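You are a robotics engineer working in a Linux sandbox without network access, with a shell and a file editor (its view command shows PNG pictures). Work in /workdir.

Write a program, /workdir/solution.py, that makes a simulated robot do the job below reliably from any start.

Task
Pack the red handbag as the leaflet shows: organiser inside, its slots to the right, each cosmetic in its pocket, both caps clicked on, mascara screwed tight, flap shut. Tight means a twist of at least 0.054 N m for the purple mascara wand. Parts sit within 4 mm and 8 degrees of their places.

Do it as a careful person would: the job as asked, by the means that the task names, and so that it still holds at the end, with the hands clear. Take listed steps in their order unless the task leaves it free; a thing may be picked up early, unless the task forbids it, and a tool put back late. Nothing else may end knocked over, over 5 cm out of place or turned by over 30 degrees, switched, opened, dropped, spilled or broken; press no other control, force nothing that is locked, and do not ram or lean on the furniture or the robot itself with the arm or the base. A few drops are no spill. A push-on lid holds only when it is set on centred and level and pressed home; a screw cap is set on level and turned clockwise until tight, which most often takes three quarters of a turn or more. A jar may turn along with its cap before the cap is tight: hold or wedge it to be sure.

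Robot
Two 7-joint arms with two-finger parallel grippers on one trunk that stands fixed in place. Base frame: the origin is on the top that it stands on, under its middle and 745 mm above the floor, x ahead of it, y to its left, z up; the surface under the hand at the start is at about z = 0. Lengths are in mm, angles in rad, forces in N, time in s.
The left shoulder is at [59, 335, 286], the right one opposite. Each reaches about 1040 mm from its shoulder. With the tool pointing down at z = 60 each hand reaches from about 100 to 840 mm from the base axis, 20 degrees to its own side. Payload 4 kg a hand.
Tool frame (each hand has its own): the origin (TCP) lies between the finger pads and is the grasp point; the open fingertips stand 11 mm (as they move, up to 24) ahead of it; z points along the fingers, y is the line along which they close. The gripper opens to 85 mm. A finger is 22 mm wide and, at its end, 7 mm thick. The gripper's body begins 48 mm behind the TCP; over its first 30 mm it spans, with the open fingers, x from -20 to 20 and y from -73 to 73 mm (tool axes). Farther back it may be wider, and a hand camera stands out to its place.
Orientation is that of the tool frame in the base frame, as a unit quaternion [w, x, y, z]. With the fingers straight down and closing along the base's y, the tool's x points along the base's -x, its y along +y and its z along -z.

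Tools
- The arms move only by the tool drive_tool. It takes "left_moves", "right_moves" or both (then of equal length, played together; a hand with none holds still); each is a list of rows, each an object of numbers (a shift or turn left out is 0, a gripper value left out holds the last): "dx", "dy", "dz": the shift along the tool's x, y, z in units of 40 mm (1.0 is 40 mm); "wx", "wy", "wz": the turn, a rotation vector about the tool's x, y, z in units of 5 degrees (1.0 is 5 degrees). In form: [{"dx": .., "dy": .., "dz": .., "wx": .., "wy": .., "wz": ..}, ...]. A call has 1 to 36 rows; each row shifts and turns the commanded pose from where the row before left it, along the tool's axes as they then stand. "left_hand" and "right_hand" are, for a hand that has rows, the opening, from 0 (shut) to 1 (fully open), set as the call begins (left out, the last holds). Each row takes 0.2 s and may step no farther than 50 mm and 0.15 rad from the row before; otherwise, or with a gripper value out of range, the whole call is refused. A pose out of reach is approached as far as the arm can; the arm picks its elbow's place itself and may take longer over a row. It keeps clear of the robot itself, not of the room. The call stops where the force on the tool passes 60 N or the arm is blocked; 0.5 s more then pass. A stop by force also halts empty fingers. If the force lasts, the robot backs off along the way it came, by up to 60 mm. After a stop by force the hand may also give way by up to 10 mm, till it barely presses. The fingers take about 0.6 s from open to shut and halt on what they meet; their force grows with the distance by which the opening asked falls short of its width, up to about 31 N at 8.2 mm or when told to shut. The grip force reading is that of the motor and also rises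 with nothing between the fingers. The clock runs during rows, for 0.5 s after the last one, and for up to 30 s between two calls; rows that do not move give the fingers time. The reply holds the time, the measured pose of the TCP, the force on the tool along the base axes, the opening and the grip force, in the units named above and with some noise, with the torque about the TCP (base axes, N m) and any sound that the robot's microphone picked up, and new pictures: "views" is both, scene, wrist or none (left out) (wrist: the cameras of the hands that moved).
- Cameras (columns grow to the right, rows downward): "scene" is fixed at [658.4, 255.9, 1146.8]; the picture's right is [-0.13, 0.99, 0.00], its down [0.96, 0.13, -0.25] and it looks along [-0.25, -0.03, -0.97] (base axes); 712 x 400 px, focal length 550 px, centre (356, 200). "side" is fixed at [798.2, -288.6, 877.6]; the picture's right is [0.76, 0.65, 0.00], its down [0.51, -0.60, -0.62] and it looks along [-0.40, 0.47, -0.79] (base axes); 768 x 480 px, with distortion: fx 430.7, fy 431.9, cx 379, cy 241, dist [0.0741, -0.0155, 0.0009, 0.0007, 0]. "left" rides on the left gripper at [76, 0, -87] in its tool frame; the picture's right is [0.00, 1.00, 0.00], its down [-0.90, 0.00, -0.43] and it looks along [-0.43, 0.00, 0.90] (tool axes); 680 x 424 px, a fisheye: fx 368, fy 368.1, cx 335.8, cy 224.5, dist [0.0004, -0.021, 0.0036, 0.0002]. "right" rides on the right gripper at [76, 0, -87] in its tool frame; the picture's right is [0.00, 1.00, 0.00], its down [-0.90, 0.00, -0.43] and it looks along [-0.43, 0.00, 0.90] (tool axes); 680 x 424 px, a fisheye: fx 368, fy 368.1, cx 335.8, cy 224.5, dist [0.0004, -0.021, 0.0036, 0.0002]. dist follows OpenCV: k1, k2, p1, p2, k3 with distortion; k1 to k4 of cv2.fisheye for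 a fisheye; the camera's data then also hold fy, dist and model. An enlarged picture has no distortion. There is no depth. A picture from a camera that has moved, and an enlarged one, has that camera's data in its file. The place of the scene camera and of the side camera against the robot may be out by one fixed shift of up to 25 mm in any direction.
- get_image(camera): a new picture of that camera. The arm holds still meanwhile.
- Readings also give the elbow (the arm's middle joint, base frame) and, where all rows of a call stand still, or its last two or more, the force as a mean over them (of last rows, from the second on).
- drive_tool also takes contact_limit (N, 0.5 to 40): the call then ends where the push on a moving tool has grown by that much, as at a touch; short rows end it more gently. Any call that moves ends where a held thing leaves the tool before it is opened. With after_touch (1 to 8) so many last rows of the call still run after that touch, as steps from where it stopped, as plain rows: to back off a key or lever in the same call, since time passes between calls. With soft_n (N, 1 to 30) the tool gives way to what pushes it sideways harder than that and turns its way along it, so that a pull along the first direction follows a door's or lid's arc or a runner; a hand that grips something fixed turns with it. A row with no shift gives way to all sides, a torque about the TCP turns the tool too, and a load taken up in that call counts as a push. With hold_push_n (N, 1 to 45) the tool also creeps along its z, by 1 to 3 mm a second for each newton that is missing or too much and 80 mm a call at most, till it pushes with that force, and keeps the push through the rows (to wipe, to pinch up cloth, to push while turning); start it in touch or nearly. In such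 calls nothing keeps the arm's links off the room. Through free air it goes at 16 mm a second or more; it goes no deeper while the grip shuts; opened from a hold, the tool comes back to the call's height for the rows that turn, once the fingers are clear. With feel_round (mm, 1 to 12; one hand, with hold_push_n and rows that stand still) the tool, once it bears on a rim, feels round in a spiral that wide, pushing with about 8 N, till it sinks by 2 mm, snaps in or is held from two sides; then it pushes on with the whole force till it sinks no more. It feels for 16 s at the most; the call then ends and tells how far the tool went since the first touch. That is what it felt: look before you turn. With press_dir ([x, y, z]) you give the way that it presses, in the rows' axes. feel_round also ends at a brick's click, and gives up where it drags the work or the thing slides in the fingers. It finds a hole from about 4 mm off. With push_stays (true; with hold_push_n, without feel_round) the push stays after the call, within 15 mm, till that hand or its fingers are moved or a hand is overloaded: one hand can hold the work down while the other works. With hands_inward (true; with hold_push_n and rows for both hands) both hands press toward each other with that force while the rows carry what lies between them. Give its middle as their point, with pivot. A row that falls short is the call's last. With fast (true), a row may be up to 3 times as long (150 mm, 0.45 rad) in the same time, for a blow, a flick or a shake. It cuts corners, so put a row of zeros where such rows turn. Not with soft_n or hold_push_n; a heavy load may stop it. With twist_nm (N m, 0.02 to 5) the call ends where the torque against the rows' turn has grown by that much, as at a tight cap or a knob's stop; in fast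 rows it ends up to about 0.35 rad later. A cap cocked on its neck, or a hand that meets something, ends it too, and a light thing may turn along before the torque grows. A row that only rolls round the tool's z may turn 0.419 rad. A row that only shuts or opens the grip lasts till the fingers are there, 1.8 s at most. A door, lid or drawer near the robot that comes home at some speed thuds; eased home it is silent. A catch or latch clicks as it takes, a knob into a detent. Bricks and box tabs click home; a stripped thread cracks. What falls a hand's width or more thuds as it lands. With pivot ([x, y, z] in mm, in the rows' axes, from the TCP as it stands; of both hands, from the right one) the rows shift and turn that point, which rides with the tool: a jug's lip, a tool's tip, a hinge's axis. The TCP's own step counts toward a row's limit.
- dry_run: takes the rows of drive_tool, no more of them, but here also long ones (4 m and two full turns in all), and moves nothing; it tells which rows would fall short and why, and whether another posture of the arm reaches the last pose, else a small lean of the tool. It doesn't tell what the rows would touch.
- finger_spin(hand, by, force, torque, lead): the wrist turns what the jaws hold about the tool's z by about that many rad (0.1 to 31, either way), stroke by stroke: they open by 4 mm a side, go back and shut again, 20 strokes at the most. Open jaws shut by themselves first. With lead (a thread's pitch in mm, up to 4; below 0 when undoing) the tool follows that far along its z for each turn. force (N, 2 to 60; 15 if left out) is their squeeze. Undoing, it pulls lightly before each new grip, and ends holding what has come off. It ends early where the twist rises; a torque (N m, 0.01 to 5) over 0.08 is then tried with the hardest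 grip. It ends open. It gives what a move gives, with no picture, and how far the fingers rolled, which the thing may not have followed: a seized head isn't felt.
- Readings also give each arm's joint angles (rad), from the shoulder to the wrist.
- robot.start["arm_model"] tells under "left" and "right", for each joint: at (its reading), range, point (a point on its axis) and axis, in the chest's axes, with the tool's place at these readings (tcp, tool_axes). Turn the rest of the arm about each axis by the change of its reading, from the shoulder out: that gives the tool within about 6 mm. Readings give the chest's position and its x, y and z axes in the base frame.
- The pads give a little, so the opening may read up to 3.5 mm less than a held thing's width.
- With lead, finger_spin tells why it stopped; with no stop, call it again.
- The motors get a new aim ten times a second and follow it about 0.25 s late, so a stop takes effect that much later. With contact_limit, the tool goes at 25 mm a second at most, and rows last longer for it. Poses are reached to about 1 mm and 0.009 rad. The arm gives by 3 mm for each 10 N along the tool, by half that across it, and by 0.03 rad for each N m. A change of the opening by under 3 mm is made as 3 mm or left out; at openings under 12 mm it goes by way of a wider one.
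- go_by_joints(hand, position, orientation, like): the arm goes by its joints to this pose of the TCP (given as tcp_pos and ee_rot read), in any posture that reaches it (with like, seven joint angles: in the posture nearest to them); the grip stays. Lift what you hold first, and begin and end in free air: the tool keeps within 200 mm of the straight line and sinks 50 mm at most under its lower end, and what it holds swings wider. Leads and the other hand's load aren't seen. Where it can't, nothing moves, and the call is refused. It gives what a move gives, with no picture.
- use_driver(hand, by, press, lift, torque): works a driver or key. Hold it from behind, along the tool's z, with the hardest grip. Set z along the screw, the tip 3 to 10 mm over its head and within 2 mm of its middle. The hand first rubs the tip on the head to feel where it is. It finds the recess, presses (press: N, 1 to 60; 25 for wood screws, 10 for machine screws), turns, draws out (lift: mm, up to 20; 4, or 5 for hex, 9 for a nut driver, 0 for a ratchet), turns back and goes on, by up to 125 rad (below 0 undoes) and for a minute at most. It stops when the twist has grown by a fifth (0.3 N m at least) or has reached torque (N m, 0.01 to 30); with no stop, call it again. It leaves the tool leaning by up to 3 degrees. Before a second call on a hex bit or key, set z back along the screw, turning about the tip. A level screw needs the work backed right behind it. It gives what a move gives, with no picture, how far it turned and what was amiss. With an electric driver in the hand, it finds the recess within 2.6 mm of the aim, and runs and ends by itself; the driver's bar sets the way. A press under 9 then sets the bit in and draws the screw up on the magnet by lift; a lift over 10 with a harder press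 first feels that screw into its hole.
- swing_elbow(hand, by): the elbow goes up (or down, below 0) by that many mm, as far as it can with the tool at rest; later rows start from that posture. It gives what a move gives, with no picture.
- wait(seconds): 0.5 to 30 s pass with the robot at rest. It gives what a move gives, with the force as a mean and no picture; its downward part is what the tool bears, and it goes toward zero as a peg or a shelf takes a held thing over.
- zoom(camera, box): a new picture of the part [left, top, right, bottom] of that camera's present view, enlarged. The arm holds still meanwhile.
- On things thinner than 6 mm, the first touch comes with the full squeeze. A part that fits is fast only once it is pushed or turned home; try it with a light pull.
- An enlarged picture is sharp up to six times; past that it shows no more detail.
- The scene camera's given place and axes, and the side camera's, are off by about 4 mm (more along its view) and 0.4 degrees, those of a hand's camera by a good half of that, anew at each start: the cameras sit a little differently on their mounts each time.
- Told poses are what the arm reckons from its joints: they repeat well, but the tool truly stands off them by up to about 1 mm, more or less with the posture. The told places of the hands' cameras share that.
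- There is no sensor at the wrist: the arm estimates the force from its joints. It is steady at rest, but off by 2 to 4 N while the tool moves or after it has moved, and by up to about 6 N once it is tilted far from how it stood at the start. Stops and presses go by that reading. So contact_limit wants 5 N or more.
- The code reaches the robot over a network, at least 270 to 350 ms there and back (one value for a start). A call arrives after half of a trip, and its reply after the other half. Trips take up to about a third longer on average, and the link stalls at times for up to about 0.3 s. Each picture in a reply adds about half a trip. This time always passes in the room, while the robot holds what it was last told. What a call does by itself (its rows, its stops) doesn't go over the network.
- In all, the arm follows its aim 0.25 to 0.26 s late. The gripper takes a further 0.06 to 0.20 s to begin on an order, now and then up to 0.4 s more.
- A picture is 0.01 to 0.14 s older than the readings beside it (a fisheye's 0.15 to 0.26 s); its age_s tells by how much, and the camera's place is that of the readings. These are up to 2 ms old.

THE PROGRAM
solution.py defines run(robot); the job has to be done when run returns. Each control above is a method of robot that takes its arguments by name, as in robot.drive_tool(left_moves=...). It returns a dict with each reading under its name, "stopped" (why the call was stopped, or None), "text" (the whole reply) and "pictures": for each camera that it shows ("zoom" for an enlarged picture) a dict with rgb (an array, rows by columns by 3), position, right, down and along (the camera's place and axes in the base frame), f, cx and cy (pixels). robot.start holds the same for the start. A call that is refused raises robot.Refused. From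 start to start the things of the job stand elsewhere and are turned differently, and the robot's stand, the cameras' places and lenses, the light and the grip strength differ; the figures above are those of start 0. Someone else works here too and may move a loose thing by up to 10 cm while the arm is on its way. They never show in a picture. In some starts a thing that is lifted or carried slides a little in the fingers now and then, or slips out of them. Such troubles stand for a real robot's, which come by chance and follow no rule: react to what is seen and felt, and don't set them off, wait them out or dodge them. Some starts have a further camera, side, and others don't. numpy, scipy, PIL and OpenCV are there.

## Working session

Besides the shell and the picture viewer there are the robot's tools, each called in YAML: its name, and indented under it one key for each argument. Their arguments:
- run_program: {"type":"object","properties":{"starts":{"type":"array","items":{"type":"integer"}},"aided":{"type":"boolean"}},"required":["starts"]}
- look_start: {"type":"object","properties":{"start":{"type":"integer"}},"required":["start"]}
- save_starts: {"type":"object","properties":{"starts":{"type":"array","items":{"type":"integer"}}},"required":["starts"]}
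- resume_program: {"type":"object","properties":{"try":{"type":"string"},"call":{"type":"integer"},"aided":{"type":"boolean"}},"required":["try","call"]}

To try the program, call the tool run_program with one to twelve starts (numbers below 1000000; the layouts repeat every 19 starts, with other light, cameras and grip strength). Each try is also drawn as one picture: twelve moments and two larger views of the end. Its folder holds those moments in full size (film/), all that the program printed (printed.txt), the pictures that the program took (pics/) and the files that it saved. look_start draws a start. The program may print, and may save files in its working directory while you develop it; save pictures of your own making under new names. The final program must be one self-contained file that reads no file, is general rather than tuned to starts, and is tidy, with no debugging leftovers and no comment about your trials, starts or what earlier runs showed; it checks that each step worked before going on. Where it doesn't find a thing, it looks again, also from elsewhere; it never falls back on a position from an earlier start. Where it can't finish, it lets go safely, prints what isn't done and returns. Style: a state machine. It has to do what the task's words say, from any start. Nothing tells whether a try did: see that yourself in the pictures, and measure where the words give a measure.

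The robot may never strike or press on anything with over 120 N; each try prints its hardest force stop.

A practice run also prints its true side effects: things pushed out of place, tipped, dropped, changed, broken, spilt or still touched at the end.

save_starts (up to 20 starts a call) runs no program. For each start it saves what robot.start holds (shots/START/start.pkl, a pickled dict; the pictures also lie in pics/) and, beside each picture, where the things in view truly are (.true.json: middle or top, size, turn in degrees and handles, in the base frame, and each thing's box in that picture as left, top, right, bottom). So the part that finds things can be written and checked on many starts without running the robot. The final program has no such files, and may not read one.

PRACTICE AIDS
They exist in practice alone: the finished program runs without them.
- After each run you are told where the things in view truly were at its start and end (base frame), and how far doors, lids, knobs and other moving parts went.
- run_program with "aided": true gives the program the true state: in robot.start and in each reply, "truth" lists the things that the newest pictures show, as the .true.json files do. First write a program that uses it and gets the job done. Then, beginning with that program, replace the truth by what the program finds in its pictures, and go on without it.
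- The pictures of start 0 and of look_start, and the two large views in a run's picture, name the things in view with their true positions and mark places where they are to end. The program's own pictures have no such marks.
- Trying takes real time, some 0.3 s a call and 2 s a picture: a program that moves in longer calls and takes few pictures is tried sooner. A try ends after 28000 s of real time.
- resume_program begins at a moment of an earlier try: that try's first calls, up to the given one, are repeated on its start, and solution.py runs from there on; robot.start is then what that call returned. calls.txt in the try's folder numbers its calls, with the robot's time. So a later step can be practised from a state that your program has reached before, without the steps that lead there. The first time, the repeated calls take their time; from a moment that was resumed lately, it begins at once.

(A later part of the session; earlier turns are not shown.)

run_program:
  starts: [176,177,178,179,180,181,182,183,184,185,186,187]

```text
start 176: the program ran to its end; ended at 834 s after 403 calls; force stops 0; side effects: none; picture: runs/062_start176/film.png
truly, at the start (base frame, mm): red handbag middle [368.0, 296.0, 80.0], turned 91.0 degrees; beige organiser middle [270.0, 36.0, 72.0], turned 91.0 degrees; gold lipstick middle [192.0, 40.0, 36.0], turned -35.0 degrees; purple mascara middle [390.0, 37.0, 41.0], turned 91.0 degrees; teal perfume spray middle [138.0, 142.0, 11.0], turned 78.0 degrees; orange serum bottle middle [423.0, 498.0, 69.0], turned 91.0 degrees; pink highlighter carton middle [312.0, 515.0, 46.0], turned 91.0 degrees; black blusher compact middle [310.0, 595.0, 40.0], turned 91.0 degrees; gold lipstick cap middle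 [472.0, -31.0, 31.0], turned 91.0 degrees; purple mascara wand middle [470.0, 39.0, 70.0], turned 91.0 degrees; teal perfume cap middle [468.0, 109.0, 35.0], turned 91.0 degrees; red handbag flap middle [258.0, 293.0, 163.0], turned to 172.0 degrees (shut 0.0, open 172.0); steel wand stand middle [470.0, 39.0, 49.0], turned 91.0 degrees; white work board middle [358.0, 296.0, 11.0], turned 91.0 degrees
truly, at the end (base frame, mm): red handbag middle [369.0, 296.0, 80.0], turned 92.0 degrees; beige organiser middle [369.0, 297.0, 78.0], turned 91.0 degrees; gold lipstick middle [372.0, 200.0, 71.0], turned 13.0 degrees; purple mascara middle [372.0, 233.0, 66.0], turned 3.0 degrees; teal perfume spray middle [370.0, 265.0, 75.0], turned -10.0 degrees; orange serum bottle middle [369.0, 330.0, 82.0], turned 92.0 degrees; pink highlighter carton middle [368.0, 365.0, 71.0], turned 91.0 degrees; black blusher compact middle [367.0, 397.0, 65.0], turned 93.0 degrees; gold lipstick cap middle [372.0, 200.0, 90.0], turned 123.0 degrees; purple mascara wand middle [372.0, 233.0, 91.0], turned -36.0 degrees; teal perfume cap middle [370.0, 265.0, 108.0], turned 91.0 degrees; red handbag flap middle [389.0, 297.0, 126.0], turned to -0.0 degrees (shut 0.0, open 172.0); handbag leaflet middle [-3.0, 679.0, 133.0], turned 97.0 degrees
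truly, parts that move: red handbag flap turns from 0 (shut) to 172 (open) degrees: 172 at the start, -0 to 172 on the way, -0 at the end
The handbag is packed and shut.

start 177: the program ran to its end; ended at 741 s after 376 calls; force stops 0; side effects: none; picture: runs/062_start177/film.png
truly, at the start (base frame, mm): red handbag middle [347.0, 312.0, 80.0], turned 86.0 degrees; beige organiser middle [225.0, 61.0, 72.0], turned 86.0 degrees; gold lipstick middle [446.0, -86.0, 36.0], turned -36.0 degrees; purple mascara middle [345.0, 51.0, 41.0], turned 86.0 degrees; teal perfume spray middle [514.0, 305.0, 40.0], turned -71.0 degrees; orange serum bottle middle [420.0, 507.0, 69.0], turned 86.0 degrees; pink highlighter carton middle [312.0, 535.0, 46.0], turned 86.0 degrees; black blusher compact middle [317.0, 614.0, 40.0], turned 86.0 degrees; gold lipstick cap middle [420.0, -24.0, 31.0], turned 86.0 degrees; purple mascara wand middle [424.0, 46.0, 70.0], turned 86.0 degrees; teal perfume cap middle [429.0, 116.0, 35.0], turned 86.0 degrees; red handbag flap middle [237.0, 319.0, 163.0], turned to 172.0 degrees (shut 0.0, open 172.0); steel wand stand middle [424.0, 46.0, 49.0], turned 86.0 degrees; white work board middle [337.0, 312.0, 11.0], turned 86.0 degrees
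truly, at the end (base frame, mm): red handbag middle [347.0, 312.0, 80.0], turned 86.0 degrees; beige organiser middle [347.0, 312.0, 78.0], turned 86.0 degrees; gold lipstick middle [341.0, 216.0, 71.0], turned -9.0 degrees; purple mascara middle [344.0, 248.0, 66.0], turned -159.0 degrees; teal perfume spray middle [346.0, 281.0, 75.0], turned -69.0 degrees; orange serum bottle middle [350.0, 344.0, 82.0], turned 86.0 degrees; pink highlighter carton middle [352.0, 380.0, 71.0], turned 87.0 degrees; black blusher compact middle [354.0, 412.0, 65.0], turned 88.0 degrees; gold lipstick cap middle [341.0, 216.0, 90.0], turned 102.0 degrees; purple mascara wand middle [344.0, 248.0, 91.0], turned -171.0 degrees; teal perfume cap middle [346.0, 281.0, 108.0], turned 87.0 degrees; red handbag flap middle [367.0, 311.0, 126.0], turned to -0.0 degrees (shut 0.0, open 172.0); handbag leaflet middle [-37.0, 626.0, 133.0], turned 92.0 degrees
truly, parts that move: red handbag flap turns from 0 (shut) to 172 (open) degrees: 172 at the start, -0 to 172 on the way, -0 at the end
The handbag is packed and shut.

start 178: the program ran to its end; ended at 818 s after 417 calls; force stops 0; side effects: none; picture: runs/062_start178/film.png
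truly, at the start (base frame, mm): red handbag middle [355.0, 301.0, 80.0], turned 88.0 degrees; beige organiser middle [239.0, 47.0, 72.0], turned 88.0 degrees; gold lipstick middle [516.0, 202.0, 36.0], turned 77.0 degrees; purple mascara middle [359.0, 41.0, 41.0], turned 88.0 degrees; teal perfume spray middle [362.0, 110.0, 50.0], turned 88.0 degrees; orange serum bottle middle [423.0, 498.0, 69.0], turned 88.0 degrees; pink highlighter carton middle [314.0, 523.0, 46.0], turned 88.0 degrees; black blusher compact middle [317.0, 603.0, 40.0], turned 88.0 degrees; gold lipstick cap middle [467.0, -111.0, 10.0], turned -64.0 degrees; purple mascara wand middle [439.0, 37.0, 70.0], turned 88.0 degrees; teal perfume cap middle [442.0, 107.0, 35.0], turned 88.0 degrees; red handbag flap middle [245.0, 305.0, 163.0], turned to 172.0 degrees (shut 0.0, open 172.0); steel wand stand middle [439.0, 37.0, 49.0], turned 88.0 degrees; white work board middle [345.0, 301.0, 11.0], turned 88.0 degrees
truly, at the end (base frame, mm): red handbag middle [355.0, 301.0, 80.0], turned 88.0 degrees; beige organiser middle [356.0, 301.0, 78.0], turned 87.0 degrees; gold lipstick middle [352.0, 204.0, 71.0], turned 76.0 degrees; purple mascara middle [353.0, 238.0, 66.0], turned -166.0 degrees; teal perfume spray middle [355.0, 269.0, 75.0], turned 88.0 degrees; orange serum bottle middle [358.0, 334.0, 82.0], turned 72.0 degrees; pink highlighter carton middle [360.0, 370.0, 71.0], turned 88.0 degrees; black blusher compact middle [361.0, 401.0, 65.0], turned 88.0 degrees; gold lipstick cap middle [352.0, 204.0, 90.0], turned -62.0 degrees; purple mascara wand middle [353.0, 238.0, 91.0], turned -179.0 degrees; teal perfume cap middle [355.0, 269.0, 108.0], turned -108.0 degrees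; red handbag flap middle [376.0, 300.0, 126.0], turned to -0.0 degrees (shut 0.0, open 172.0); handbag leaflet middle [-5.0, 634.0, 133.0], turned 74.0 degrees
truly, parts that move: red handbag flap turns from 0 (shut) to 172 (open) degrees: 172 at the start, -0 to 172 on the way, -0 at the end
grasp: the perfume cap is not between the fingers
grasp: the serum slipped out of the fingers
The handbag is packed and shut.

start 179: the program ran to its end; ended at 675 s after 334 calls; force stops 0; side effects: none; picture: runs/062_start179/film.png
truly, at the start (base frame, mm): red handbag middle [343.0, 310.0, 80.0], turned 86.0 degrees; beige organiser middle [221.0, 59.0, 72.0], turned 86.0 degrees; gold lipstick middle [336.0, -21.0, 46.0], turned 86.0 degrees; purple mascara middle [340.0, 49.0, 41.0], turned 86.0 degrees; teal perfume spray middle [345.0, 119.0, 50.0], turned 86.0 degrees; orange serum bottle middle [417.0, 505.0, 69.0], turned 86.0 degrees; pink highlighter carton middle [308.0, 533.0, 46.0], turned 86.0 degrees; black blusher compact middle [314.0, 612.0, 40.0], turned 86.0 degrees; gold lipstick cap middle [415.0, -26.0, 31.0], turned 86.0 degrees; purple mascara wand middle [420.0, 44.0, 70.0], turned 86.0 degrees; teal perfume cap middle [425.0, 114.0, 35.0], turned 86.0 degrees; steel wand stand middle [420.0, 44.0, 49.0], turned 86.0 degrees; red handbag flap middle [233.0, 317.0, 163.0], turned to 172.0 degrees (shut 0.0, open 172.0); white work board middle [333.0, 310.0, 11.0], turned 86.0 degrees
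truly, at the end (base frame, mm): red handbag middle [344.0, 310.0, 80.0], turned 86.0 degrees; beige organiser middle [345.0, 312.0, 78.0], turned 86.0 degrees; gold lipstick middle [339.0, 215.0, 71.0], turned 121.0 degrees; purple mascara middle [341.0, 248.0, 66.0], turned -176.0 degrees; teal perfume spray middle [343.0, 281.0, 75.0], turned 86.0 degrees; orange serum bottle middle [348.0, 345.0, 82.0], turned 86.0 degrees; pink highlighter carton middle [351.0, 381.0, 71.0], turned 86.0 degrees; black blusher compact middle [352.0, 412.0, 65.0], turned 86.0 degrees; gold lipstick cap middle [339.0, 215.0, 90.0], turned 100.0 degrees; purple mascara wand middle [341.0, 248.0, 91.0], turned 173.0 degrees; teal perfume cap middle [343.0, 281.0, 108.0], turned 86.0 degrees; red handbag flap middle [364.0, 308.0, 126.0], turned to -0.0 degrees (shut 0.0, open 172.0); handbag leaflet middle [-21.0, 662.0, 133.0], turned 91.0 degrees
truly, parts that move: red handbag flap turns from 0 (shut) to 172 (open) degrees: 172 at the start, -0 to 172 on the way, -0 at the end
The handbag is packed and shut.

start 180: the program ran to its end; ended at 796 s after 399 calls; force stops 0; side effects: none; picture: runs/062_start180/film.png
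truly, at the start (base frame, mm): red handbag middle [313.0, 305.0, 80.0], turned 89.0 degrees; beige organiser middle [201.0, 49.0, 72.0], turned 89.0 degrees; gold lipstick middle [320.0, -25.0, 46.0], turned 89.0 degrees; purple mascara middle [321.0, 45.0, 41.0], turned 89.0 degrees; teal perfume spray middle [323.0, 115.0, 50.0], turned 89.0 degrees; orange serum bottle middle [374.0, 504.0, 69.0], turned 89.0 degrees; pink highlighter carton middle [265.0, 526.0, 46.0], turned 89.0 degrees; black blusher compact middle [266.0, 606.0, 40.0], turned 89.0 degrees; gold lipstick cap middle [454.0, -90.0, 9.0], turned -81.0 degrees; purple mascara wand middle [401.0, 43.0, 70.0], turned 89.0 degrees; teal perfume cap middle [403.0, 113.0, 35.0], turned 89.0 degrees; red handbag flap middle [203.0, 308.0, 163.0], turned to 172.0 degrees (shut 0.0, open 172.0); white work board middle [301.0, 305.0, 11.0], turned 89.0 degrees
truly, at the end (base frame, mm): red handbag middle [314.0, 305.0, 80.0], turned 88.0 degrees; beige organiser middle [314.0, 304.0, 78.0], turned 88.0 degrees; gold lipstick middle [311.0, 208.0, 71.0], turned 123.0 degrees; purple mascara middle [312.0, 241.0, 66.0], turned -152.0 degrees; teal perfume spray middle [313.0, 273.0, 75.0], turned 91.0 degrees; orange serum bottle middle [315.0, 338.0, 82.0], turned 96.0 degrees; pink highlighter carton middle [316.0, 373.0, 71.0], turned 88.0 degrees; black blusher compact middle [317.0, 405.0, 65.0], turned 89.0 degrees; gold lipstick cap middle [311.0, 208.0, 90.0], turned -8.0 degrees; purple mascara wand middle [312.0, 241.0, 91.0], turned 170.0 degrees; teal perfume cap middle [313.0, 273.0, 108.0], turned 89.0 degrees; red handbag flap middle [334.0, 304.0, 126.0], turned to -0.0 degrees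 (shut 0.0, open 172.0)
truly, parts that move: red handbag flap turns from 0 (shut) to 172 (open) degrees: 172 at the start, -0 to 172 on the way, -0 at the end
The handbag is packed and shut.

start 181: the program ran to its end; ended at 870 s after 426 calls; force stops 0; side effects: none; picture: runs/062_start181/film.png
truly, at the start (base frame, mm): red handbag middle [437.0, 191.0, 80.0], turned 44.0 degrees; beige organiser middle [178.0, 87.0, 72.0], turned 44.0 degrees; gold lipstick middle [210.0, -49.0, 46.0], turned 44.0 degrees; purple mascara middle [260.0, -1.0, 41.0], turned 44.0 degrees; teal perfume spray middle [300.0, 313.0, 40.0], turned -170.0 degrees; orange serum bottle middle [622.0, 287.0, 69.0], turned 44.0 degrees; pink highlighter carton middle [560.0, 380.0, 46.0], turned 44.0 degrees; black blusher compact middle [617.0, 435.0, 40.0], turned 44.0 degrees; gold lipstick cap middle [265.0, -107.0, 31.0], turned 44.0 degrees; purple mascara wand middle [316.0, -58.0, 70.0], turned 44.0 degrees; teal perfume cap middle [366.0, -10.0, 35.0], turned 44.0 degrees; red handbag flap middle [360.0, 270.0, 163.0], turned to 172.0 degrees (shut 0.0, open 172.0); steel wand stand middle [316.0, -58.0, 49.0], turned 44.0 degrees; white work board middle [430.0, 198.0, 11.0], turned 44.0 degrees; handbag leaflet middle [289.0, 597.0, 133.0], turned 50.0 degrees
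truly, at the end (base frame, mm): red handbag middle [437.0, 191.0, 80.0], turned 44.0 degrees; beige organiser middle [436.0, 191.0, 78.0], turned 44.0 degrees; gold lipstick middle [368.0, 124.0, 71.0], turned 42.0 degrees; purple mascara middle [391.0, 146.0, 66.0], turned 110.0 degrees; teal perfume spray middle [415.0, 170.0, 75.0], turned -11.0 degrees; orange serum bottle middle [461.0, 214.0, 82.0], turned 44.0 degrees; pink highlighter carton middle [485.0, 239.0, 71.0], turned 44.0 degrees; black blusher compact middle [508.0, 262.0, 65.0], turned 44.0 degrees; gold lipstick cap middle [368.0, 124.0, 90.0], turned 43.0 degrees; purple mascara wand middle [391.0, 146.0, 91.0], turned 110.0 degrees; teal perfume cap middle [415.0, 170.0, 109.0], turned 44.0 degrees; handbag leaflet middle [289.0, 597.0, 133.0], turned 50.0 degrees
truly, parts that move: red handbag flap turns from 0 (shut) to 172 (open) degrees: 172 at the start, -0 to 172 on the way, -0 at the end
grasp: no hand can get at the perfume
sweep: the perfume can't be pushed into the open
grasp: no hand can get at the perfume
sweep: the perfume can't be pushed into the open
The handbag is packed and shut.

start 182: the program ran to its end; ended at 712 s after 358 calls; force stops 0; side effects: none; picture: runs/062_start182/film.png
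truly, at the start (base frame, mm): red handbag middle [337.0, 303.0, 80.0], turned 86.0 degrees; beige organiser middle [215.0, 53.0, 72.0], turned 86.0 degrees; gold lipstick middle [473.0, -77.0, 36.0], turned 103.0 degrees; purple mascara middle [335.0, 43.0, 41.0], turned 86.0 degrees; teal perfume spray middle [340.0, 113.0, 50.0], turned 86.0 degrees; orange serum bottle middle [411.0, 499.0, 69.0], turned 86.0 degrees; pink highlighter carton middle [302.0, 526.0, 46.0], turned 86.0 degrees; black blusher compact middle [308.0, 606.0, 40.0], turned 86.0 degrees; gold lipstick cap middle [410.0, -33.0, 31.0], turned 86.0 degrees; purple mascara wand middle [415.0, 37.0, 70.0], turned 86.0 degrees; teal perfume cap middle [420.0, 107.0, 35.0], turned 86.0 degrees; steel wand stand middle [415.0, 37.0, 49.0], turned 86.0 degrees; red handbag flap middle [228.0, 310.0, 163.0], turned to 172.0 degrees (shut 0.0, open 172.0); white work board middle [327.0, 304.0, 11.0], turned 86.0 degrees
truly, at the end (base frame, mm): red handbag middle [338.0, 303.0, 80.0], turned 86.0 degrees; beige organiser middle [338.0, 304.0, 78.0], turned 86.0 degrees; gold lipstick middle [332.0, 208.0, 71.0], turned 119.0 degrees; purple mascara middle [334.0, 241.0, 66.0], turned -144.0 degrees; teal perfume spray middle [336.0, 273.0, 75.0], turned 86.0 degrees; orange serum bottle middle [341.0, 337.0, 82.0], turned 86.0 degrees; pink highlighter carton middle [344.0, 373.0, 71.0], turned 86.0 degrees; black blusher compact middle [345.0, 405.0, 65.0], turned 86.0 degrees; gold lipstick cap middle [332.0, 208.0, 90.0], turned 100.0 degrees; purple mascara wand middle [334.0, 241.0, 91.0], turned 177.0 degrees; teal perfume cap middle [336.0, 273.0, 109.0], turned 86.0 degrees; red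 handbag flap middle [359.0, 302.0, 126.0], turned to -0.0 degrees (shut 0.0, open 172.0); handbag leaflet middle [-35.0, 609.0, 133.0], turned 86.0 degrees
truly, parts that move: red handbag flap turns from 0 (shut) to 172 (open) degrees: 172 at the start, -0 to 172 on the way, -0 at the end
The handbag is packed and shut.

start 183: the program ran to its end; ended at 853 s after 408 calls; force stops 0; side effects: none; picture: runs/062_start183/film.png
truly, at the start (base frame, mm): red handbag middle [360.0, 290.0, 80.0], turned 90.0 degrees; beige organiser middle [255.0, 32.0, 72.0], turned 90.0 degrees; gold lipstick middle [403.0, -101.0, 36.0], turned 13.0 degrees; purple mascara middle [375.0, 30.0, 41.0], turned 90.0 degrees; teal perfume spray middle [375.0, 100.0, 50.0], turned 90.0 degrees; orange serum bottle middle [420.0, 490.0, 69.0], turned 90.0 degrees; pink highlighter carton middle [310.0, 510.0, 46.0], turned 90.0 degrees; black blusher compact middle [310.0, 590.0, 40.0], turned 90.0 degrees; gold lipstick cap middle [528.0, -66.0, 10.0], turned 32.0 degrees; purple mascara wand middle [455.0, 30.0, 70.0], turned 90.0 degrees; teal perfume cap middle [455.0, 100.0, 35.0], turned 90.0 degrees; red handbag flap middle [250.0, 290.0, 163.0], turned to 172.0 degrees (shut 0.0, open 172.0); white work board middle [350.0, 290.0, 11.0], turned 90.0 degrees; steel wand stand middle [455.0, 30.0, 49.0], turned 90.0 degrees
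truly, at the end (base frame, mm): red handbag middle [361.0, 289.0, 80.0], turned 90.0 degrees; beige organiser middle [361.0, 289.0, 78.0], turned 90.0 degrees; gold lipstick middle [360.0, 193.0, 71.0], turned 41.0 degrees; purple mascara middle [360.0, 226.0, 66.0], turned -137.0 degrees; teal perfume spray middle [360.0, 258.0, 75.0], turned 90.0 degrees; orange serum bottle middle [362.0, 323.0, 82.0], turned 100.0 degrees; pink highlighter carton middle [361.0, 358.0, 71.0], turned 89.0 degrees; black blusher compact middle [362.0, 391.0, 65.0], turned 90.0 degrees; gold lipstick cap middle [360.0, 193.0, 90.0], turned 74.0 degrees; purple mascara wand middle [360.0, 226.0, 91.0], turned -175.0 degrees; teal perfume cap middle [360.0, 258.0, 108.0], turned 90.0 degrees; handbag leaflet middle [6.0, 642.0, 133.0], turned 97.0 degrees; red handbag flap middle [381.0, 289.0, 126.0], turned to -0.0 degrees (shut 0.0, open 172.0)
truly, parts that move: red handbag flap turns from 0 (shut) to 172 (open) degrees: 172 at the start, -0 to 172 on the way, -0 at the end
The handbag is packed and shut.

start 184: the program ran to its end; ended at 863 s after 424 calls; force stops 0; side effects: none; picture: runs/062_start184/film.png
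truly, at the start (base frame, mm): red handbag middle [360.0, 290.0, 80.0], turned 90.0 degrees; beige organiser middle [255.0, 32.0, 72.0], turned 90.0 degrees; gold lipstick middle [472.0, -101.0, 36.0], turned 47.0 degrees; purple mascara middle [375.0, 30.0, 41.0], turned 90.0 degrees; teal perfume spray middle [177.0, 55.0, 40.0], turned -115.0 degrees; orange serum bottle middle [420.0, 490.0, 69.0], turned 90.0 degrees; pink highlighter carton middle [310.0, 510.0, 46.0], turned 90.0 degrees; black blusher compact middle [310.0, 590.0, 40.0], turned 90.0 degrees; gold lipstick cap middle [525.0, -61.0, 9.0], turned 6.0 degrees; purple mascara wand middle [455.0, 30.0, 70.0], turned 90.0 degrees; teal perfume cap middle [455.0, 100.0, 35.0], turned 90.0 degrees; steel wand stand middle [455.0, 30.0, 49.0], turned 90.0 degrees; red handbag flap middle [250.0, 290.0, 163.0], turned to 172.0 degrees (shut 0.0, open 172.0); white work board middle [350.0, 290.0, 11.0], turned 90.0 degrees
truly, at the end (base frame, mm): red handbag middle [360.0, 290.0, 80.0], turned 90.0 degrees; beige organiser middle [361.0, 290.0, 78.0], turned 90.0 degrees; gold lipstick middle [361.0, 194.0, 71.0], turned 78.0 degrees; purple mascara middle [361.0, 226.0, 66.0], turned -126.0 degrees; teal perfume spray middle [361.0, 259.0, 75.0], turned -117.0 degrees; orange serum bottle middle [361.0, 324.0, 82.0], turned 90.0 degrees; pink highlighter carton middle [361.0, 359.0, 71.0], turned 90.0 degrees; black blusher compact middle [360.0, 392.0, 65.0], turned 91.0 degrees; gold lipstick cap middle [361.0, 194.0, 90.0], turned -158.0 degrees; purple mascara wand middle [361.0, 226.0, 91.0], turned -166.0 degrees; teal perfume cap middle [361.0, 259.0, 108.0], turned 90.0 degrees;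 red handbag flap middle [381.0, 290.0, 126.0], turned to -0.0 degrees (shut 0.0, open 172.0); handbag leaflet middle [-24.0, 667.0, 133.0], turned 71.0 degrees
truly, parts that move: red handbag flap turns from 0 (shut) to 172 (open) degrees: 172 at the start, -0 to 172 on the way, -0 at the end
The handbag is packed and shut.

start 185: the program ran to its end; ended at 738 s after 369 calls; force stops 0; side effects: none; picture: runs/062_start185/film.png
truly, at the start (base frame, mm): red handbag middle [376.0, 329.0, 80.0], turned 89.0 degrees; beige organiser middle [267.0, 73.0, 72.0], turned 89.0 degrees; gold lipstick middle [385.0, -1.0, 46.0], turned 89.0 degrees; purple mascara middle [387.0, 69.0, 41.0], turned 89.0 degrees; teal perfume spray middle [492.0, -70.0, 40.0], turned 2.0 degrees; orange serum bottle middle [439.0, 528.0, 69.0], turned 89.0 degrees; pink highlighter carton middle [329.0, 550.0, 46.0], turned 89.0 degrees; black blusher compact middle [330.0, 630.0, 40.0], turned 89.0 degrees; gold lipstick cap middle [465.0, -2.0, 31.0], turned 89.0 degrees; purple mascara wand middle [467.0, 68.0, 70.0], turned 89.0 degrees; teal perfume cap middle [468.0, 138.0, 35.0], turned 89.0 degrees; red handbag flap middle [266.0, 331.0, 163.0], turned to 172.0 degrees (shut 0.0, open 172.0); steel wand stand middle [467.0, 68.0, 49.0], turned 89.0 degrees; white work board middle [366.0, 329.0, 11.0], turned 89.0 degrees
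truly, at the end (base frame, mm): red handbag middle [376.0, 329.0, 80.0], turned 89.0 degrees; beige organiser middle [376.0, 327.0, 78.0], turned 89.0 degrees; gold lipstick middle [375.0, 232.0, 71.0], turned 123.0 degrees; purple mascara middle [376.0, 264.0, 66.0], turned 107.0 degrees; teal perfume spray middle [376.0, 296.0, 75.0], turned 5.0 degrees; orange serum bottle middle [376.0, 360.0, 82.0], turned 90.0 degrees; pink highlighter carton middle [378.0, 396.0, 71.0], turned 89.0 degrees; black blusher compact middle [378.0, 429.0, 65.0], turned 89.0 degrees; gold lipstick cap middle [375.0, 232.0, 90.0], turned 103.0 degrees; purple mascara wand middle [376.0, 264.0, 91.0], turned 94.0 degrees; teal perfume cap middle [376.0, 296.0, 108.0], turned 88.0 degrees; red handbag flap middle [397.0, 329.0, 126.0], turned to -0.0 degrees (shut 0.0, open 172.0); handbag leaflet middle [14.0, 658.0, 133.0], turned 102.0 degrees
truly, parts that move: red handbag flap turns from 0 (shut) to 172 (open) degrees: 172 at the start, -0 to 172 on the way, -0 at the end
The handbag is packed and shut.

start 186: the program ran to its end; ended at 857 s after 416 calls; force stops 0; side effects: none; picture: runs/062_start186/film.png
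truly, at the start (base frame, mm): red handbag middle [315.0, 307.0, 80.0], turned 92.0 degrees; beige organiser middle [218.0, 45.0, 72.0], turned 92.0 degrees; gold lipstick middle [340.0, -23.0, 46.0], turned 92.0 degrees; purple mascara middle [338.0, 47.0, 41.0], turned 92.0 degrees; teal perfume spray middle [105.0, 89.0, 11.0], turned -106.0 degrees; orange serum bottle middle [369.0, 508.0, 69.0], turned 92.0 degrees; pink highlighter carton middle [258.0, 525.0, 46.0], turned 92.0 degrees; black blusher compact middle [256.0, 605.0, 40.0], turned 92.0 degrees; gold lipstick cap middle [420.0, -20.0, 31.0], turned 92.0 degrees; purple mascara wand middle [418.0, 50.0, 70.0], turned 92.0 degrees; teal perfume cap middle [416.0, 120.0, 35.0], turned 92.0 degrees; red handbag flap middle [205.0, 303.0, 163.0], turned to 172.0 degrees (shut 0.0, open 172.0); white work board middle [305.0, 306.0, 11.0], turned 92.0 degrees
truly, at the end (base frame, mm): red handbag middle [315.0, 306.0, 80.0], turned 92.0 degrees; beige organiser middle [315.0, 304.0, 78.0], turned 92.0 degrees; gold lipstick middle [319.0, 208.0, 71.0], turned 127.0 degrees; purple mascara middle [318.0, 240.0, 66.0], turned -131.0 degrees; teal perfume spray middle [317.0, 274.0, 75.0], turned -167.0 degrees; orange serum bottle middle [314.0, 337.0, 82.0], turned 93.0 degrees; pink highlighter carton middle [313.0, 373.0, 71.0], turned 92.0 degrees; black blusher compact middle [311.0, 406.0, 65.0], turned 92.0 degrees; gold lipstick cap middle [319.0, 208.0, 90.0], turned 122.0 degrees; purple mascara wand middle [318.0, 240.0, 91.0], turned -169.0 degrees; teal perfume cap middle [317.0, 274.0, 108.0], turned 92.0 degrees; red handbag flap middle [336.0, 307.0, 126.0], turned to -0.0 degrees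 (shut 0.0, open 172.0)
truly, parts that move: red handbag flap turns from 0 (shut) to 172 (open) degrees: 172 at the start, -0 to 172 on the way, -0 at the end
The handbag is packed and shut.

start 187: the program ran to its end; ended at 847 s after 433 calls; force stops 0; side effects: none; picture: runs/062_start187/film.png
truly, at the start (base frame, mm): red handbag middle [355.0, 291.0, 80.0], turned 89.0 degrees; beige organiser middle [244.0, 36.0, 72.0], turned 89.0 degrees; gold lipstick middle [494.0, -106.0, 36.0], turned -125.0 degrees; purple mascara middle [364.0, 31.0, 41.0], turned 89.0 degrees; teal perfume spray middle [514.0, 154.0, 40.0], turned 125.0 degrees; orange serum bottle middle [419.0, 490.0, 69.0], turned 89.0 degrees; pink highlighter carton middle [310.0, 512.0, 46.0], turned 89.0 degrees; black blusher compact middle [311.0, 592.0, 40.0], turned 89.0 degrees; gold lipstick cap middle [420.0, -101.0, 10.0], turned 124.0 degrees; purple mascara wand middle [444.0, 29.0, 70.0], turned 89.0 degrees; teal perfume cap middle [446.0, 99.0, 35.0], turned 89.0 degrees; red handbag flap middle [245.0, 294.0, 163.0], turned to 172.0 degrees (shut 0.0, open 172.0); steel wand stand middle [444.0, 29.0, 49.0], turned 89.0 degrees; white work board middle [345.0, 292.0, 11.0], turned 89.0 degrees
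truly, at the end (base frame, mm): red handbag middle [355.0, 291.0, 80.0], turned 89.0 degrees; beige organiser middle [355.0, 293.0, 78.0], turned 89.0 degrees; gold lipstick middle [353.0, 196.0, 71.0], turned -99.0 degrees; purple mascara middle [354.0, 230.0, 66.0], turned -137.0 degrees; teal perfume spray middle [354.0, 261.0, 75.0], turned 122.0 degrees; orange serum bottle middle [355.0, 326.0, 82.0], turned 88.0 degrees; pink highlighter carton middle [355.0, 362.0, 71.0], turned 89.0 degrees; black blusher compact middle [356.0, 393.0, 65.0], turned 89.0 degrees; gold lipstick cap middle [353.0, 196.0, 90.0], turned 113.0 degrees; purple mascara wand middle [354.0, 230.0, 91.0], turned -179.0 degrees; teal perfume cap middle [354.0, 261.0, 108.0], turned 88.0 degrees; red handbag flap middle [376.0, 291.0, 126.0], turned to -0.0 degrees (shut 0.0, open 172.0); handbag leaflet middle [-11.0, 672.0, 133.0], turned 97.0 degrees
truly, parts that move: red handbag flap turns from 0 (shut) to 172 (open) degrees: 172 at the start, -0 to 172 on the way, -0 at the end
grasp: the organiser slipped out of the fingers
The handbag is packed and shut.
```

```bash
cd /workdir; cp solution.py old/sol_062.py; cat /tmp/ends/chk.py; head -c 1500 /tmp/ends/057.txt; ls runs/062_start181; cat runs/062_start181/printed.txt; cat /tmp/t.sh
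```

```text
import sys,numpy as np
Y=[0,-96,-64,-31,33,69,101,-96,-64,-31]; Z=[78,71,66,75,82,71,65,90.3,91,108.3]
for l in open(sys.argv[1]):
    p=[list(map(float,x.split())) for x in l.split('|')]; s,bx,by,b=p[0]
    def off(x,y,a,first): 
        u=np.array([np.cos(np.radians(a)),np.sin(np.radians(a))])
        return [np.linalg.norm([*(np.array(q[:2])-[x,y]-yy*u),q[2]-z]) for q,yy,z in zip(p[1:],Y,Z)][first:]
    ob=off(bx,by,b,0); oo=off(*p[1][:2],p[1][3],1)
    print(int(s),'organiser in bag %.1f mm, parts vs organiser max %.1f, vs bag max %.1f, turn max %.0f'%(ob[0],max(oo),max(ob),max(abs((q[3]-b+90)%180-90) for q in p[1:] if len(q)>3)))
152 356 293 90 | 356 294 78 90 | 357 198 71 | 357 230 66 | 357 262 75 | 355 327 82 | 356 363 71 90 | 355 394 65 90 | 357 198 90 | 357 230 91 | 357 262 108
153 375 303 88 | 375 304 78 88 | 373 208 71 | 374 240 66 | 374 273 75 | 376 337 82 | 378 373 71 88 | 378 406 65 88 | 373 208 90 | 374 240 91 | 374 273 108
154 366 314 91 | 367 315 78 91 | 369 219 71 | 368 252 66 | 368 284 75 | 366 349 82 | 366 385 71 90 | 366 416 65 91 | 369 219 90 | 368 252 91 | 368 284 108
155 346 328 88 | 347 328 78 88 | 344 231 71 | 345 264 66 | 346 296 75 | 349 361 82 | 349 397 71 89 | 349 429 65 88 | 344 231 90 | 345 264 91 | 346 296 108
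156 344 327 88 | 344 328 78 88 | 341 232 71 | 343 264 66 | 343 297 75 | 346 362 82 | 348 397 71 88 | 348 429 65 86 | 341 232 90 | 343 264 91 | 343 297 108
158 348 312 86 | 348 313 78 86 | 341 217 71 | 344 250 66 | 346 282 75 | 351 346 82 | 354 382 71 85 | 356 413 65 86 | 341 217 90 | 344 250 91 | 346 282 108
160 344 310 86 | 345 311 78 86 | 338 215 71 | 340 248 66 | 343 280 75 | 347 344 82 | 350 380 71 86 | 352 412 65 86 | 338 216 91 | 340 248 91 | 343 280 108
161 313 304 88 | 313 304 78 88 | 310 209 71 | 311 241 66 | 312 273 75 | 314 338 82 | 314 373 71 87 | 316 405 65 88 | 310 209 90 | 311 241 91 | 312 273 108
162 437 191 44 | 438 190 78 44 | 370 124 71 | 393 146 66 | 416 169 75 | 462 214 82 | 488 237 71 44 | 511 260 65 45 | 370 124 90 | 393 146 91 | 416 169 109
163 339 303 86 | 341 302 78 86 | 333 205 71 | 336 238 66 | 339 272 75 | 343 335 82 | 346 370 71 86 | 349 calls.txt
film
film.png
pics
printed.txt
solution.py
grasp: no hand can get at the perfume
sweep: the perfume can't be pushed into the open
grasp: no hand can get at the perfume
sweep: the perfume can't be pushed into the open
The handbag is packed and shut.
#!/bin/bash
# usage: t.sh run start pattern before after [nth]
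f=/workdir/runs/$(printf %03d $1)_start$2/log.txt
n=$(grep -n -- "$3" $f | sed -n "${6:-1}p" | cut -d: -f1)
sed -n "$((n-$4>1?n-$4:1)),$((n+$5))p" $f | sed 's/stopped in row.*force on the tool changed.*t \([0-9.]*\)$/TOUCH t \1/; s/ ([0-9.]*s)$//' | cut -c1-${W:-210}
```

View /workdir/runs/062_start181/film.png

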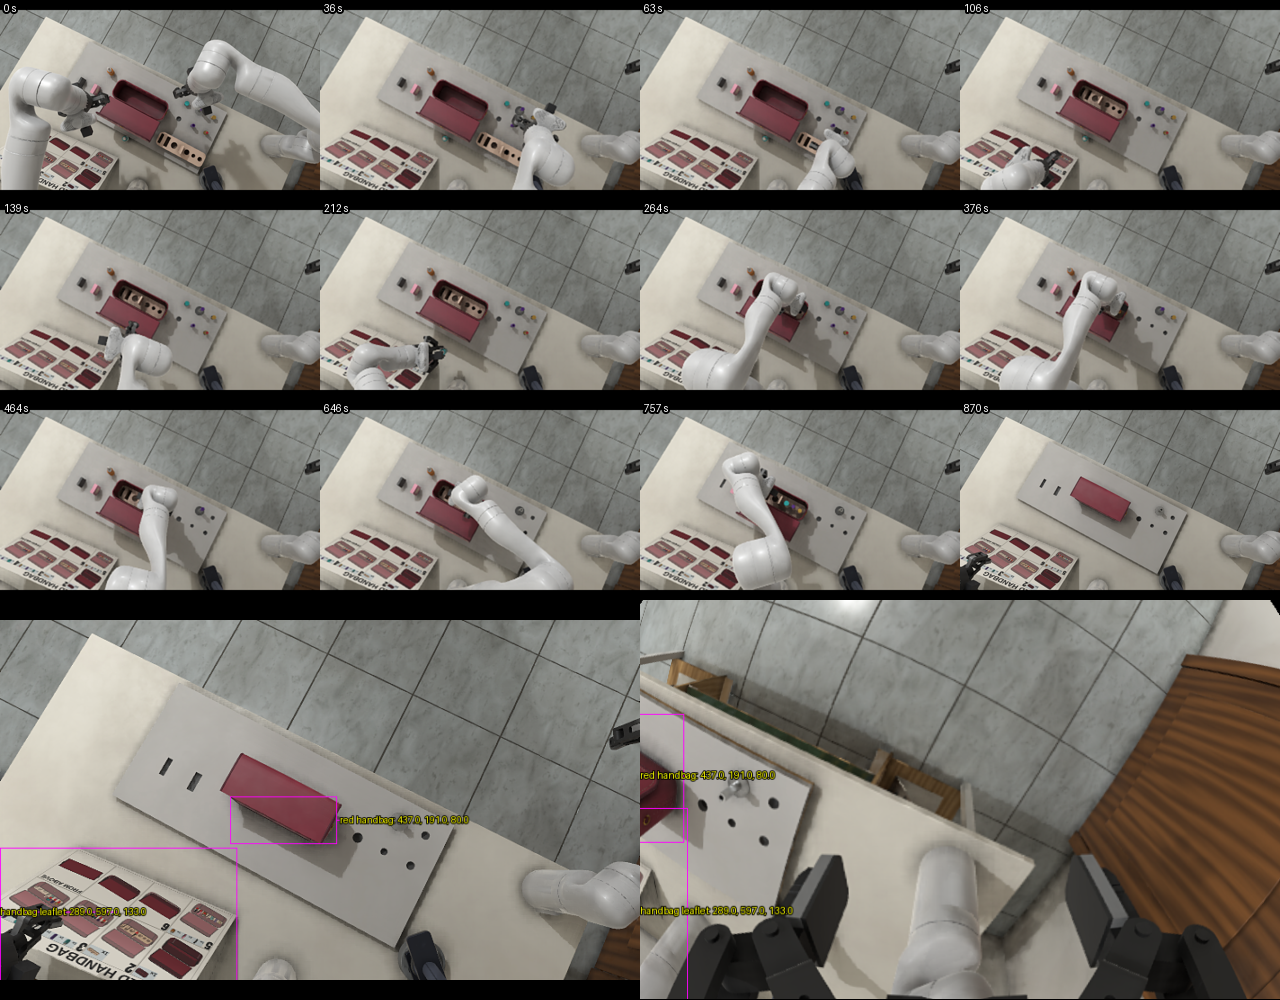

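```bash
cd /workdir && cat > /tmp/ends/062.txt <<'E'
176 369 296 92 | 369 297 78 91 | 372 200 71 | 372 233 66 | 370 265 75 | 369 330 82 | 368 365 71 91 | 367 397 65 93 | 372 200 90 | 372 233 91 | 370 265 108
177 347 312 86 | 347 312 78 86 | 341 216 71 | 344 248 66 | 346 281 75 | 350 344 82 | 352 380 71 87 | 354 412 65 88 | 341 216 90 | 344 248 91 | 346 281 108
178 355 301 88 | 356 301 78 87 | 352 204 71 | 353 238 66 | 355 269 75 | 358 334 82 | 360 370 71 88 | 361 401 65 88 | 352 204 90 | 353 238 91 | 355 269 108
179 344 310 86 | 345 312 78 86 | 339 215 71 | 341 248 66 | 343 281 75 | 348 345 82 | 351 381 71 86 | 352 412 65 86 | 339 215 90 | 341 248 91 | 343 281 108
180 314 305 88 | 314 304 78 88 | 311 208 71 | 312 241 66 | 313 273 75 | 315 338 82 | 316 373 71 88 | 317 405 65 89 | 311 208 90 | 312 241 91 | 313 273 108
181 437 191 44 | 436 191 78 44 | 368 124 71 | 391 146 66 | 415 170 75 | 461 214 82 | 485 239 71 44 | 508 262 65 44 | 368 124 90 | 391 146 91 | 415 170 109
182 338 303 86 | 338 304 78 86 | 332 208 71 | 334 241 66 | 336 273 75 | 341 337 82 | 344 373 71 86 | 345 405 65 86 | 332 208 90 | 334 241 91 | 336 273 109
183 361 289 90 | 361 289 78 90 | 360 193 71 | 360 226 66 | 360 258 75 | 362 323 82 | 361 358 71 89 | 362 391 65 90 | 360 193 90 | 360 226 91 | 360 258 108
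184 360 290 90 | 361 290 78 90 | 361 194 71 | 361 226 66 | 361 259 75 | 361 324 82 | 361 359 71 90 | 360 392 65 91 | 361 194 90 | 361 226 91 | 361 259 108
185 376 329 89 | 376 327 78 89 | 375 232 71 | 376 264 66 | 376 296 75 | 376 360 82 | 378 396 71 89 | 378 429 65 89 | 375 232 90 | 376 264 91 | 376 296 108
186 315 306 92 | 315 304 78 92 | 319 208 71 | 318 240 66 | 317 274 75 | 314 337 82 | 313 373 71 92 | 311 406 65 92 | 319 208 90 | 318 240 91 | 317 274 108
187 355 291 89 | 355 293 78 89 | 353 196 71 | 354 230 66 | 354 261 75 | 355 326 82 | 355 362 71 89 | 356 393 65 89 | 353 196 90 | 354 230 91 | 354 261 108
E
python3 /tmp/ends/chk.py /tmp/ends/062.txt; sed -n 20,110p runs/062_start181/calls.txt | cut -c1-160; cat /tmp/why2.py; cat dev/dv.py; cat dev/sol_dev.py; cat /tmp/mkres.sh
```

```text
176 organiser in bag 1.0 mm, parts vs organiser max 1.9, vs bag max 1.5, turn max 1
177 organiser in bag 0.0 mm, parts vs organiser max 1.5, vs bag max 1.5, turn max 2
178 organiser in bag 1.0 mm, parts vs organiser max 1.6, vs bag max 2.6, turn max 1
179 organiser in bag 2.2 mm, parts vs organiser max 1.4, vs bag max 3.1, turn max 0
180 organiser in bag 1.0 mm, parts vs organiser max 1.0, vs bag max 1.2, turn max 1
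181 organiser in bag 1.0 mm, parts vs organiser max 1.6, vs bag max 1.9, turn max 0
182 organiser in bag 1.0 mm, parts vs organiser max 1.2, vs bag max 1.9, turn max 0
183 organiser in bag 0.0 mm, parts vs organiser max 1.4, vs bag max 1.4, turn max 1
184 organiser in bag 1.0 mm, parts vs organiser max 1.4, vs bag max 1.4, turn max 1
185 organiser in bag 2.0 mm, parts vs organiser max 1.5, vs bag max 2.1, turn max 0
186 organiser in bag 2.0 mm, parts vs organiser max 1.4, vs bag max 2.2, turn max 0
187 organiser in bag 2.0 mm, parts vs organiser max 1.2, vs bag max 3.0, turn max 0
20 52.5 s zoom
21 56.3 s drive_tool
22 56.8 s zoom
23 62.6 s drive_tool
24 63.0 s zoom
25 66.1 s drive_tool
26 68.8 s drive_tool
27 70.2 s drive_tool
28 72.8 s drive_tool
29 74.7 s drive_tool
30 77.4 s drive_tool
31 78.9 s drive_tool
32 79.3 s zoom
33 81.3 s drive_tool
34 83.0 s drive_tool
35 84.2 s drive_tool
36 92.5 s drive_tool
37 94.2 s drive_tool
38 95.7 s drive_tool
39 97.4 s drive_tool
40 98.7 s drive_tool
41 100.7 s drive_tool
42 101.1 s zoom
43 103.0 s drive_tool
44 106.3 s drive_tool
45 107.8 s drive_tool
46 108.2 s zoom
47 110.4 s drive_tool
48 113.3 s drive_tool
49 114.6 s drive_tool
50 115.0 s zoom
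51 120.5 s drive_tool
52 120.9 s get_image
53 124.6 s drive_tool
54 125.0 s zoom
55 127.2 s drive_tool
56 131.6 s drive_tool
57 132.9 s drive_tool
58 133.3 s zoom
59 139.1 s drive_tool
60 139.4 s get_image
61 142.9 s drive_tool
62 143.3 s zoom
63 145.5 s drive_tool
64 149.8 s drive_tool
65 151.0 s drive_tool
66 151.4 s zoom
67 157.2 s drive_tool
68 157.6 s get_image
69 161.1 s drive_tool
70 161.4 s zoom
71 163.6 s drive_tool
72 167.1 s drive_tool
73 168.5 s drive_tool
74 168.9 s zoom
75 174.9 s drive_tool
76 175.3 s get_image
77 179.2 s drive_tool
78 179.6 s zoom
79 181.8 s drive_tool
80 186.1 s drive_tool
81 187.3 s drive_tool
82 187.7 s zoom
83 192.5 s drive_tool
84 198.2 s drive_tool
85 200.0 s drive_tool
86 200.4 s zoom
87 203.5 s drive_tool
88 206.2 s drive_tool
89 207.7 s drive_tool
90 211.6 s drive_tool
91 213.6 s drive_tool
92 221.7 s drive_tool
93 222.8 s drive_tool
94 224.9 s drive_tool
95 225.3 s zoom
96 227.4 s drive_tool
97 230.1 s drive_tool
98 231.4 s drive_tool
99 233.4 s drive_tool
100 235.2 s drive_tool
101 242.3 s drive_tool
102 243.6 s drive_tool
103 244.0 s zoom
104 247.2 s drive_tool
105 249.9 s drive_tool
106 251.2 s drive_tool
107 253.7 s drive_tool
108 255.0 s drive_tool
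109 257.3 s drive_tool
110 259.7 s swing_elbow
exec(open('/tmp/why.py').read().split("if __name__")[0])
from collections import Counter
J=job_at(int(sys.argv[1]),int(sys.argv[2]),'grasp',sys.argv[3],-1); th=ALL[sys.argv[3]]; pl=J.places[th]; P=J.planner; W=J.world
bag=J.places[BAG]
print(show(th,pl),'in bag frame',bag.within(pl.out(th.middle)).round(),'axis',(pl.axis@bag.axes).round(2))
for o,p in W.others([th]):
    d=o.distance(p.within(pl.out(th.skin))).min()
    if d<90: print('  near',o.name,round(d,1))
rows=[]
for g in (lying_grasps(th,pl) if lying(pl) else standing_grasps(th,pl,0)):
    pose,hover=g.pose,g.pose.backed(70); skin=hand_shape(round(g.width+8)).skin
    def worst(poses):
        pts=np.concatenate([p.out(skin) for p in poses]); c=list(zip(W.clearances(pts,[th],9.),[o.name for o,_ in W.others([th])])); return min(c)
    a=worst([pose]); b=worst(between([pose.backed(8),hover,hover.shifted(170*UP)],14))
    rows.append((min(a[0],b[0]),'%.2f'%g.cost,pose.origin.round(),pose.axis.round(2),'%.1f %s | %.1f %s'%(*a,*b),[int(h.reaches(pose))+int(h.can_visit(hover)) for h in J.hands],[P.work_out(Grasp(g.pose,g.width,g.cost),h,th,pl,99) for h in J.hands]))
for r in sorted(rows,key=lambda r:-r[0])[:10]: print(*r[1:])
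"""dev helpers: wraps robot to log calls"""
import sys,pickle,numpy as np,glob,os
np.set_printoptions(precision=2,suppress=True,linewidth=220)
def extra(r):
    keep=[l for l in r['text'].split('\n') if not l.startswith(('t:','left_','right_','chest','left joints','right joints','stops so far'))]
    return ' | '.join(keep)
def log(*a):
    with open('log.txt','a') as f: print(*a,file=f)
class Log:
    def __init__(s,robot,verbose=True):
        s.r=robot; s.start=dict(robot.start); s.Refused=robot.Refused; s.n=0; s.k=0; s.truth={}; s.v=verbose
        if 'arm_model' not in s.start: s.start['arm_model']=pickle.load(open('/workdir/shots/0/start.pkl','rb'))['arm_model']
        s.upd(robot.start); s.last=robot.start
    def upd(s,r):
        for t in r.get('truth') or []: s.truth[t['name']]=t
    def __getattr__(s,name):
        def f(**k):
            r=getattr(s.r,name)(**k); s.n+=1; s.upd(r)
            if 'left_tcp_pos' in r: s.last=r
            if name in('zoom','get_image'):
                pic=dict(list(r['pictures'].values())[0]); pic['cam']=k['camera']; pic['truth']=r.get('truth'); pic['reading']={a:v for a,v in s.last.items() if a not in('pictures','truth','text')}
                import cv2
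                pic['png']=cv2.imencode('.png',pic.pop('rgb'))[1]
                pickle.dump(pic,open('shot%03d.pkl'%s.k,'wb'))
                if s.v: log(' #%d shot %d'%(s.n,s.k),k['camera'],extra(r)[-80:] if 'heard' in r['text'] else '')
                s.k+=1
            elif s.v and name!='dry_run':
                h=k.get('hand') or ('right' if 'right_moves' in k else 'left')
                o={a:(round(v,2) if isinstance(v,float) else v) for a,v in k.items() if not a.endswith('_moves') and a not in('position','orientation','like','hand')}
                log(' #%d'%s.n,name[:5],h[0],len(k.get(h+'_moves',[])),o or '',r[h+'_tcp_pos'],'F',r[h+'_contact_force'],'op',r[h+'_opening'],'E',[round(v) for v in r[h+'_elbow']],r['stopped'] or '',extra(r),'t',r['t'])
            return r
        return f
def source(*parts):
    return '\n\n'.join(open(f).read() for f in sorted(glob.glob('/workdir/src/*.py')) if not parts or f.split('/')[-1][0] in parts)
def folder(run,start=None): return glob.glob('/workdir/runs/%03d_start%s'%(run,'*' if start is None else start))[0]
def load(run,i,start=None):
    import cv2
    p=pickle.load(open(folder(run,start)+'/shot%03d.pkl'%i,'rb'))
    if 'png' in p: p['rgb']=cv2.imdecode(p.pop('png'),1)
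    return p
def overlay(view,groups,s=1.0,gain=1.3):
    import cv2
    im=np.clip(255*(view.picture['rgb'][...,::-1]/255.)**(1/gain),0,255).astype(np.uint8)
    im=cv2.resize(im,None,fx=s,fy=s,interpolation=cv2.INTER_CUBIC if s>=1 else cv2.INTER_AREA)
    for g in groups:
        px=(view.project(g[0])+.5)*s-.5
        for (x,y),v in zip(px,g[4]):
            if abs(x)<5000 and abs(y)<5000 and v: cv2.circle(im,(int(x*16),int(y*16)),14,(0,255,0),-1,cv2.LINE_AA,4)
    return im
def sheet(ims,cols,out='/workdir/my/a.png'):
    import cv2
    h=max(i.shape[0] for i in ims); w=max(i.shape[1] for i in ims)
    I=[cv2.copyMakeBorder(i,0,h-i.shape[0],0,w-i.shape[1],0) for i in ims]
    while len(I)%cols: I.append(I[0]*0)
    cv2.imwrite(out,np.vstack([np.hstack(I[k:k+cols]) for k in range(0,len(I),cols)]))
exec(open('/workdir/dev/hooks.py').read())
run=dev_run
#!/bin/bash
# run start call state
cat > /workdir/solution.py <<EOT
exec(open('/workdir/dev/hooks.py').read())
def run(robot):
    J=restore(robot,$1,$2,$3); J.face(J.places[BAG]) if not J.calibrated else None
    J.calibrated=False; J.face(J.places[BAG]); J.calibrated=True
    Job.survey=lambda self: State.$4
    ${5:-pass}
    try: J.run()
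    except SystemExit: pass
    except Exception: print(traceback.format_exc()[-900:])
EOT
```

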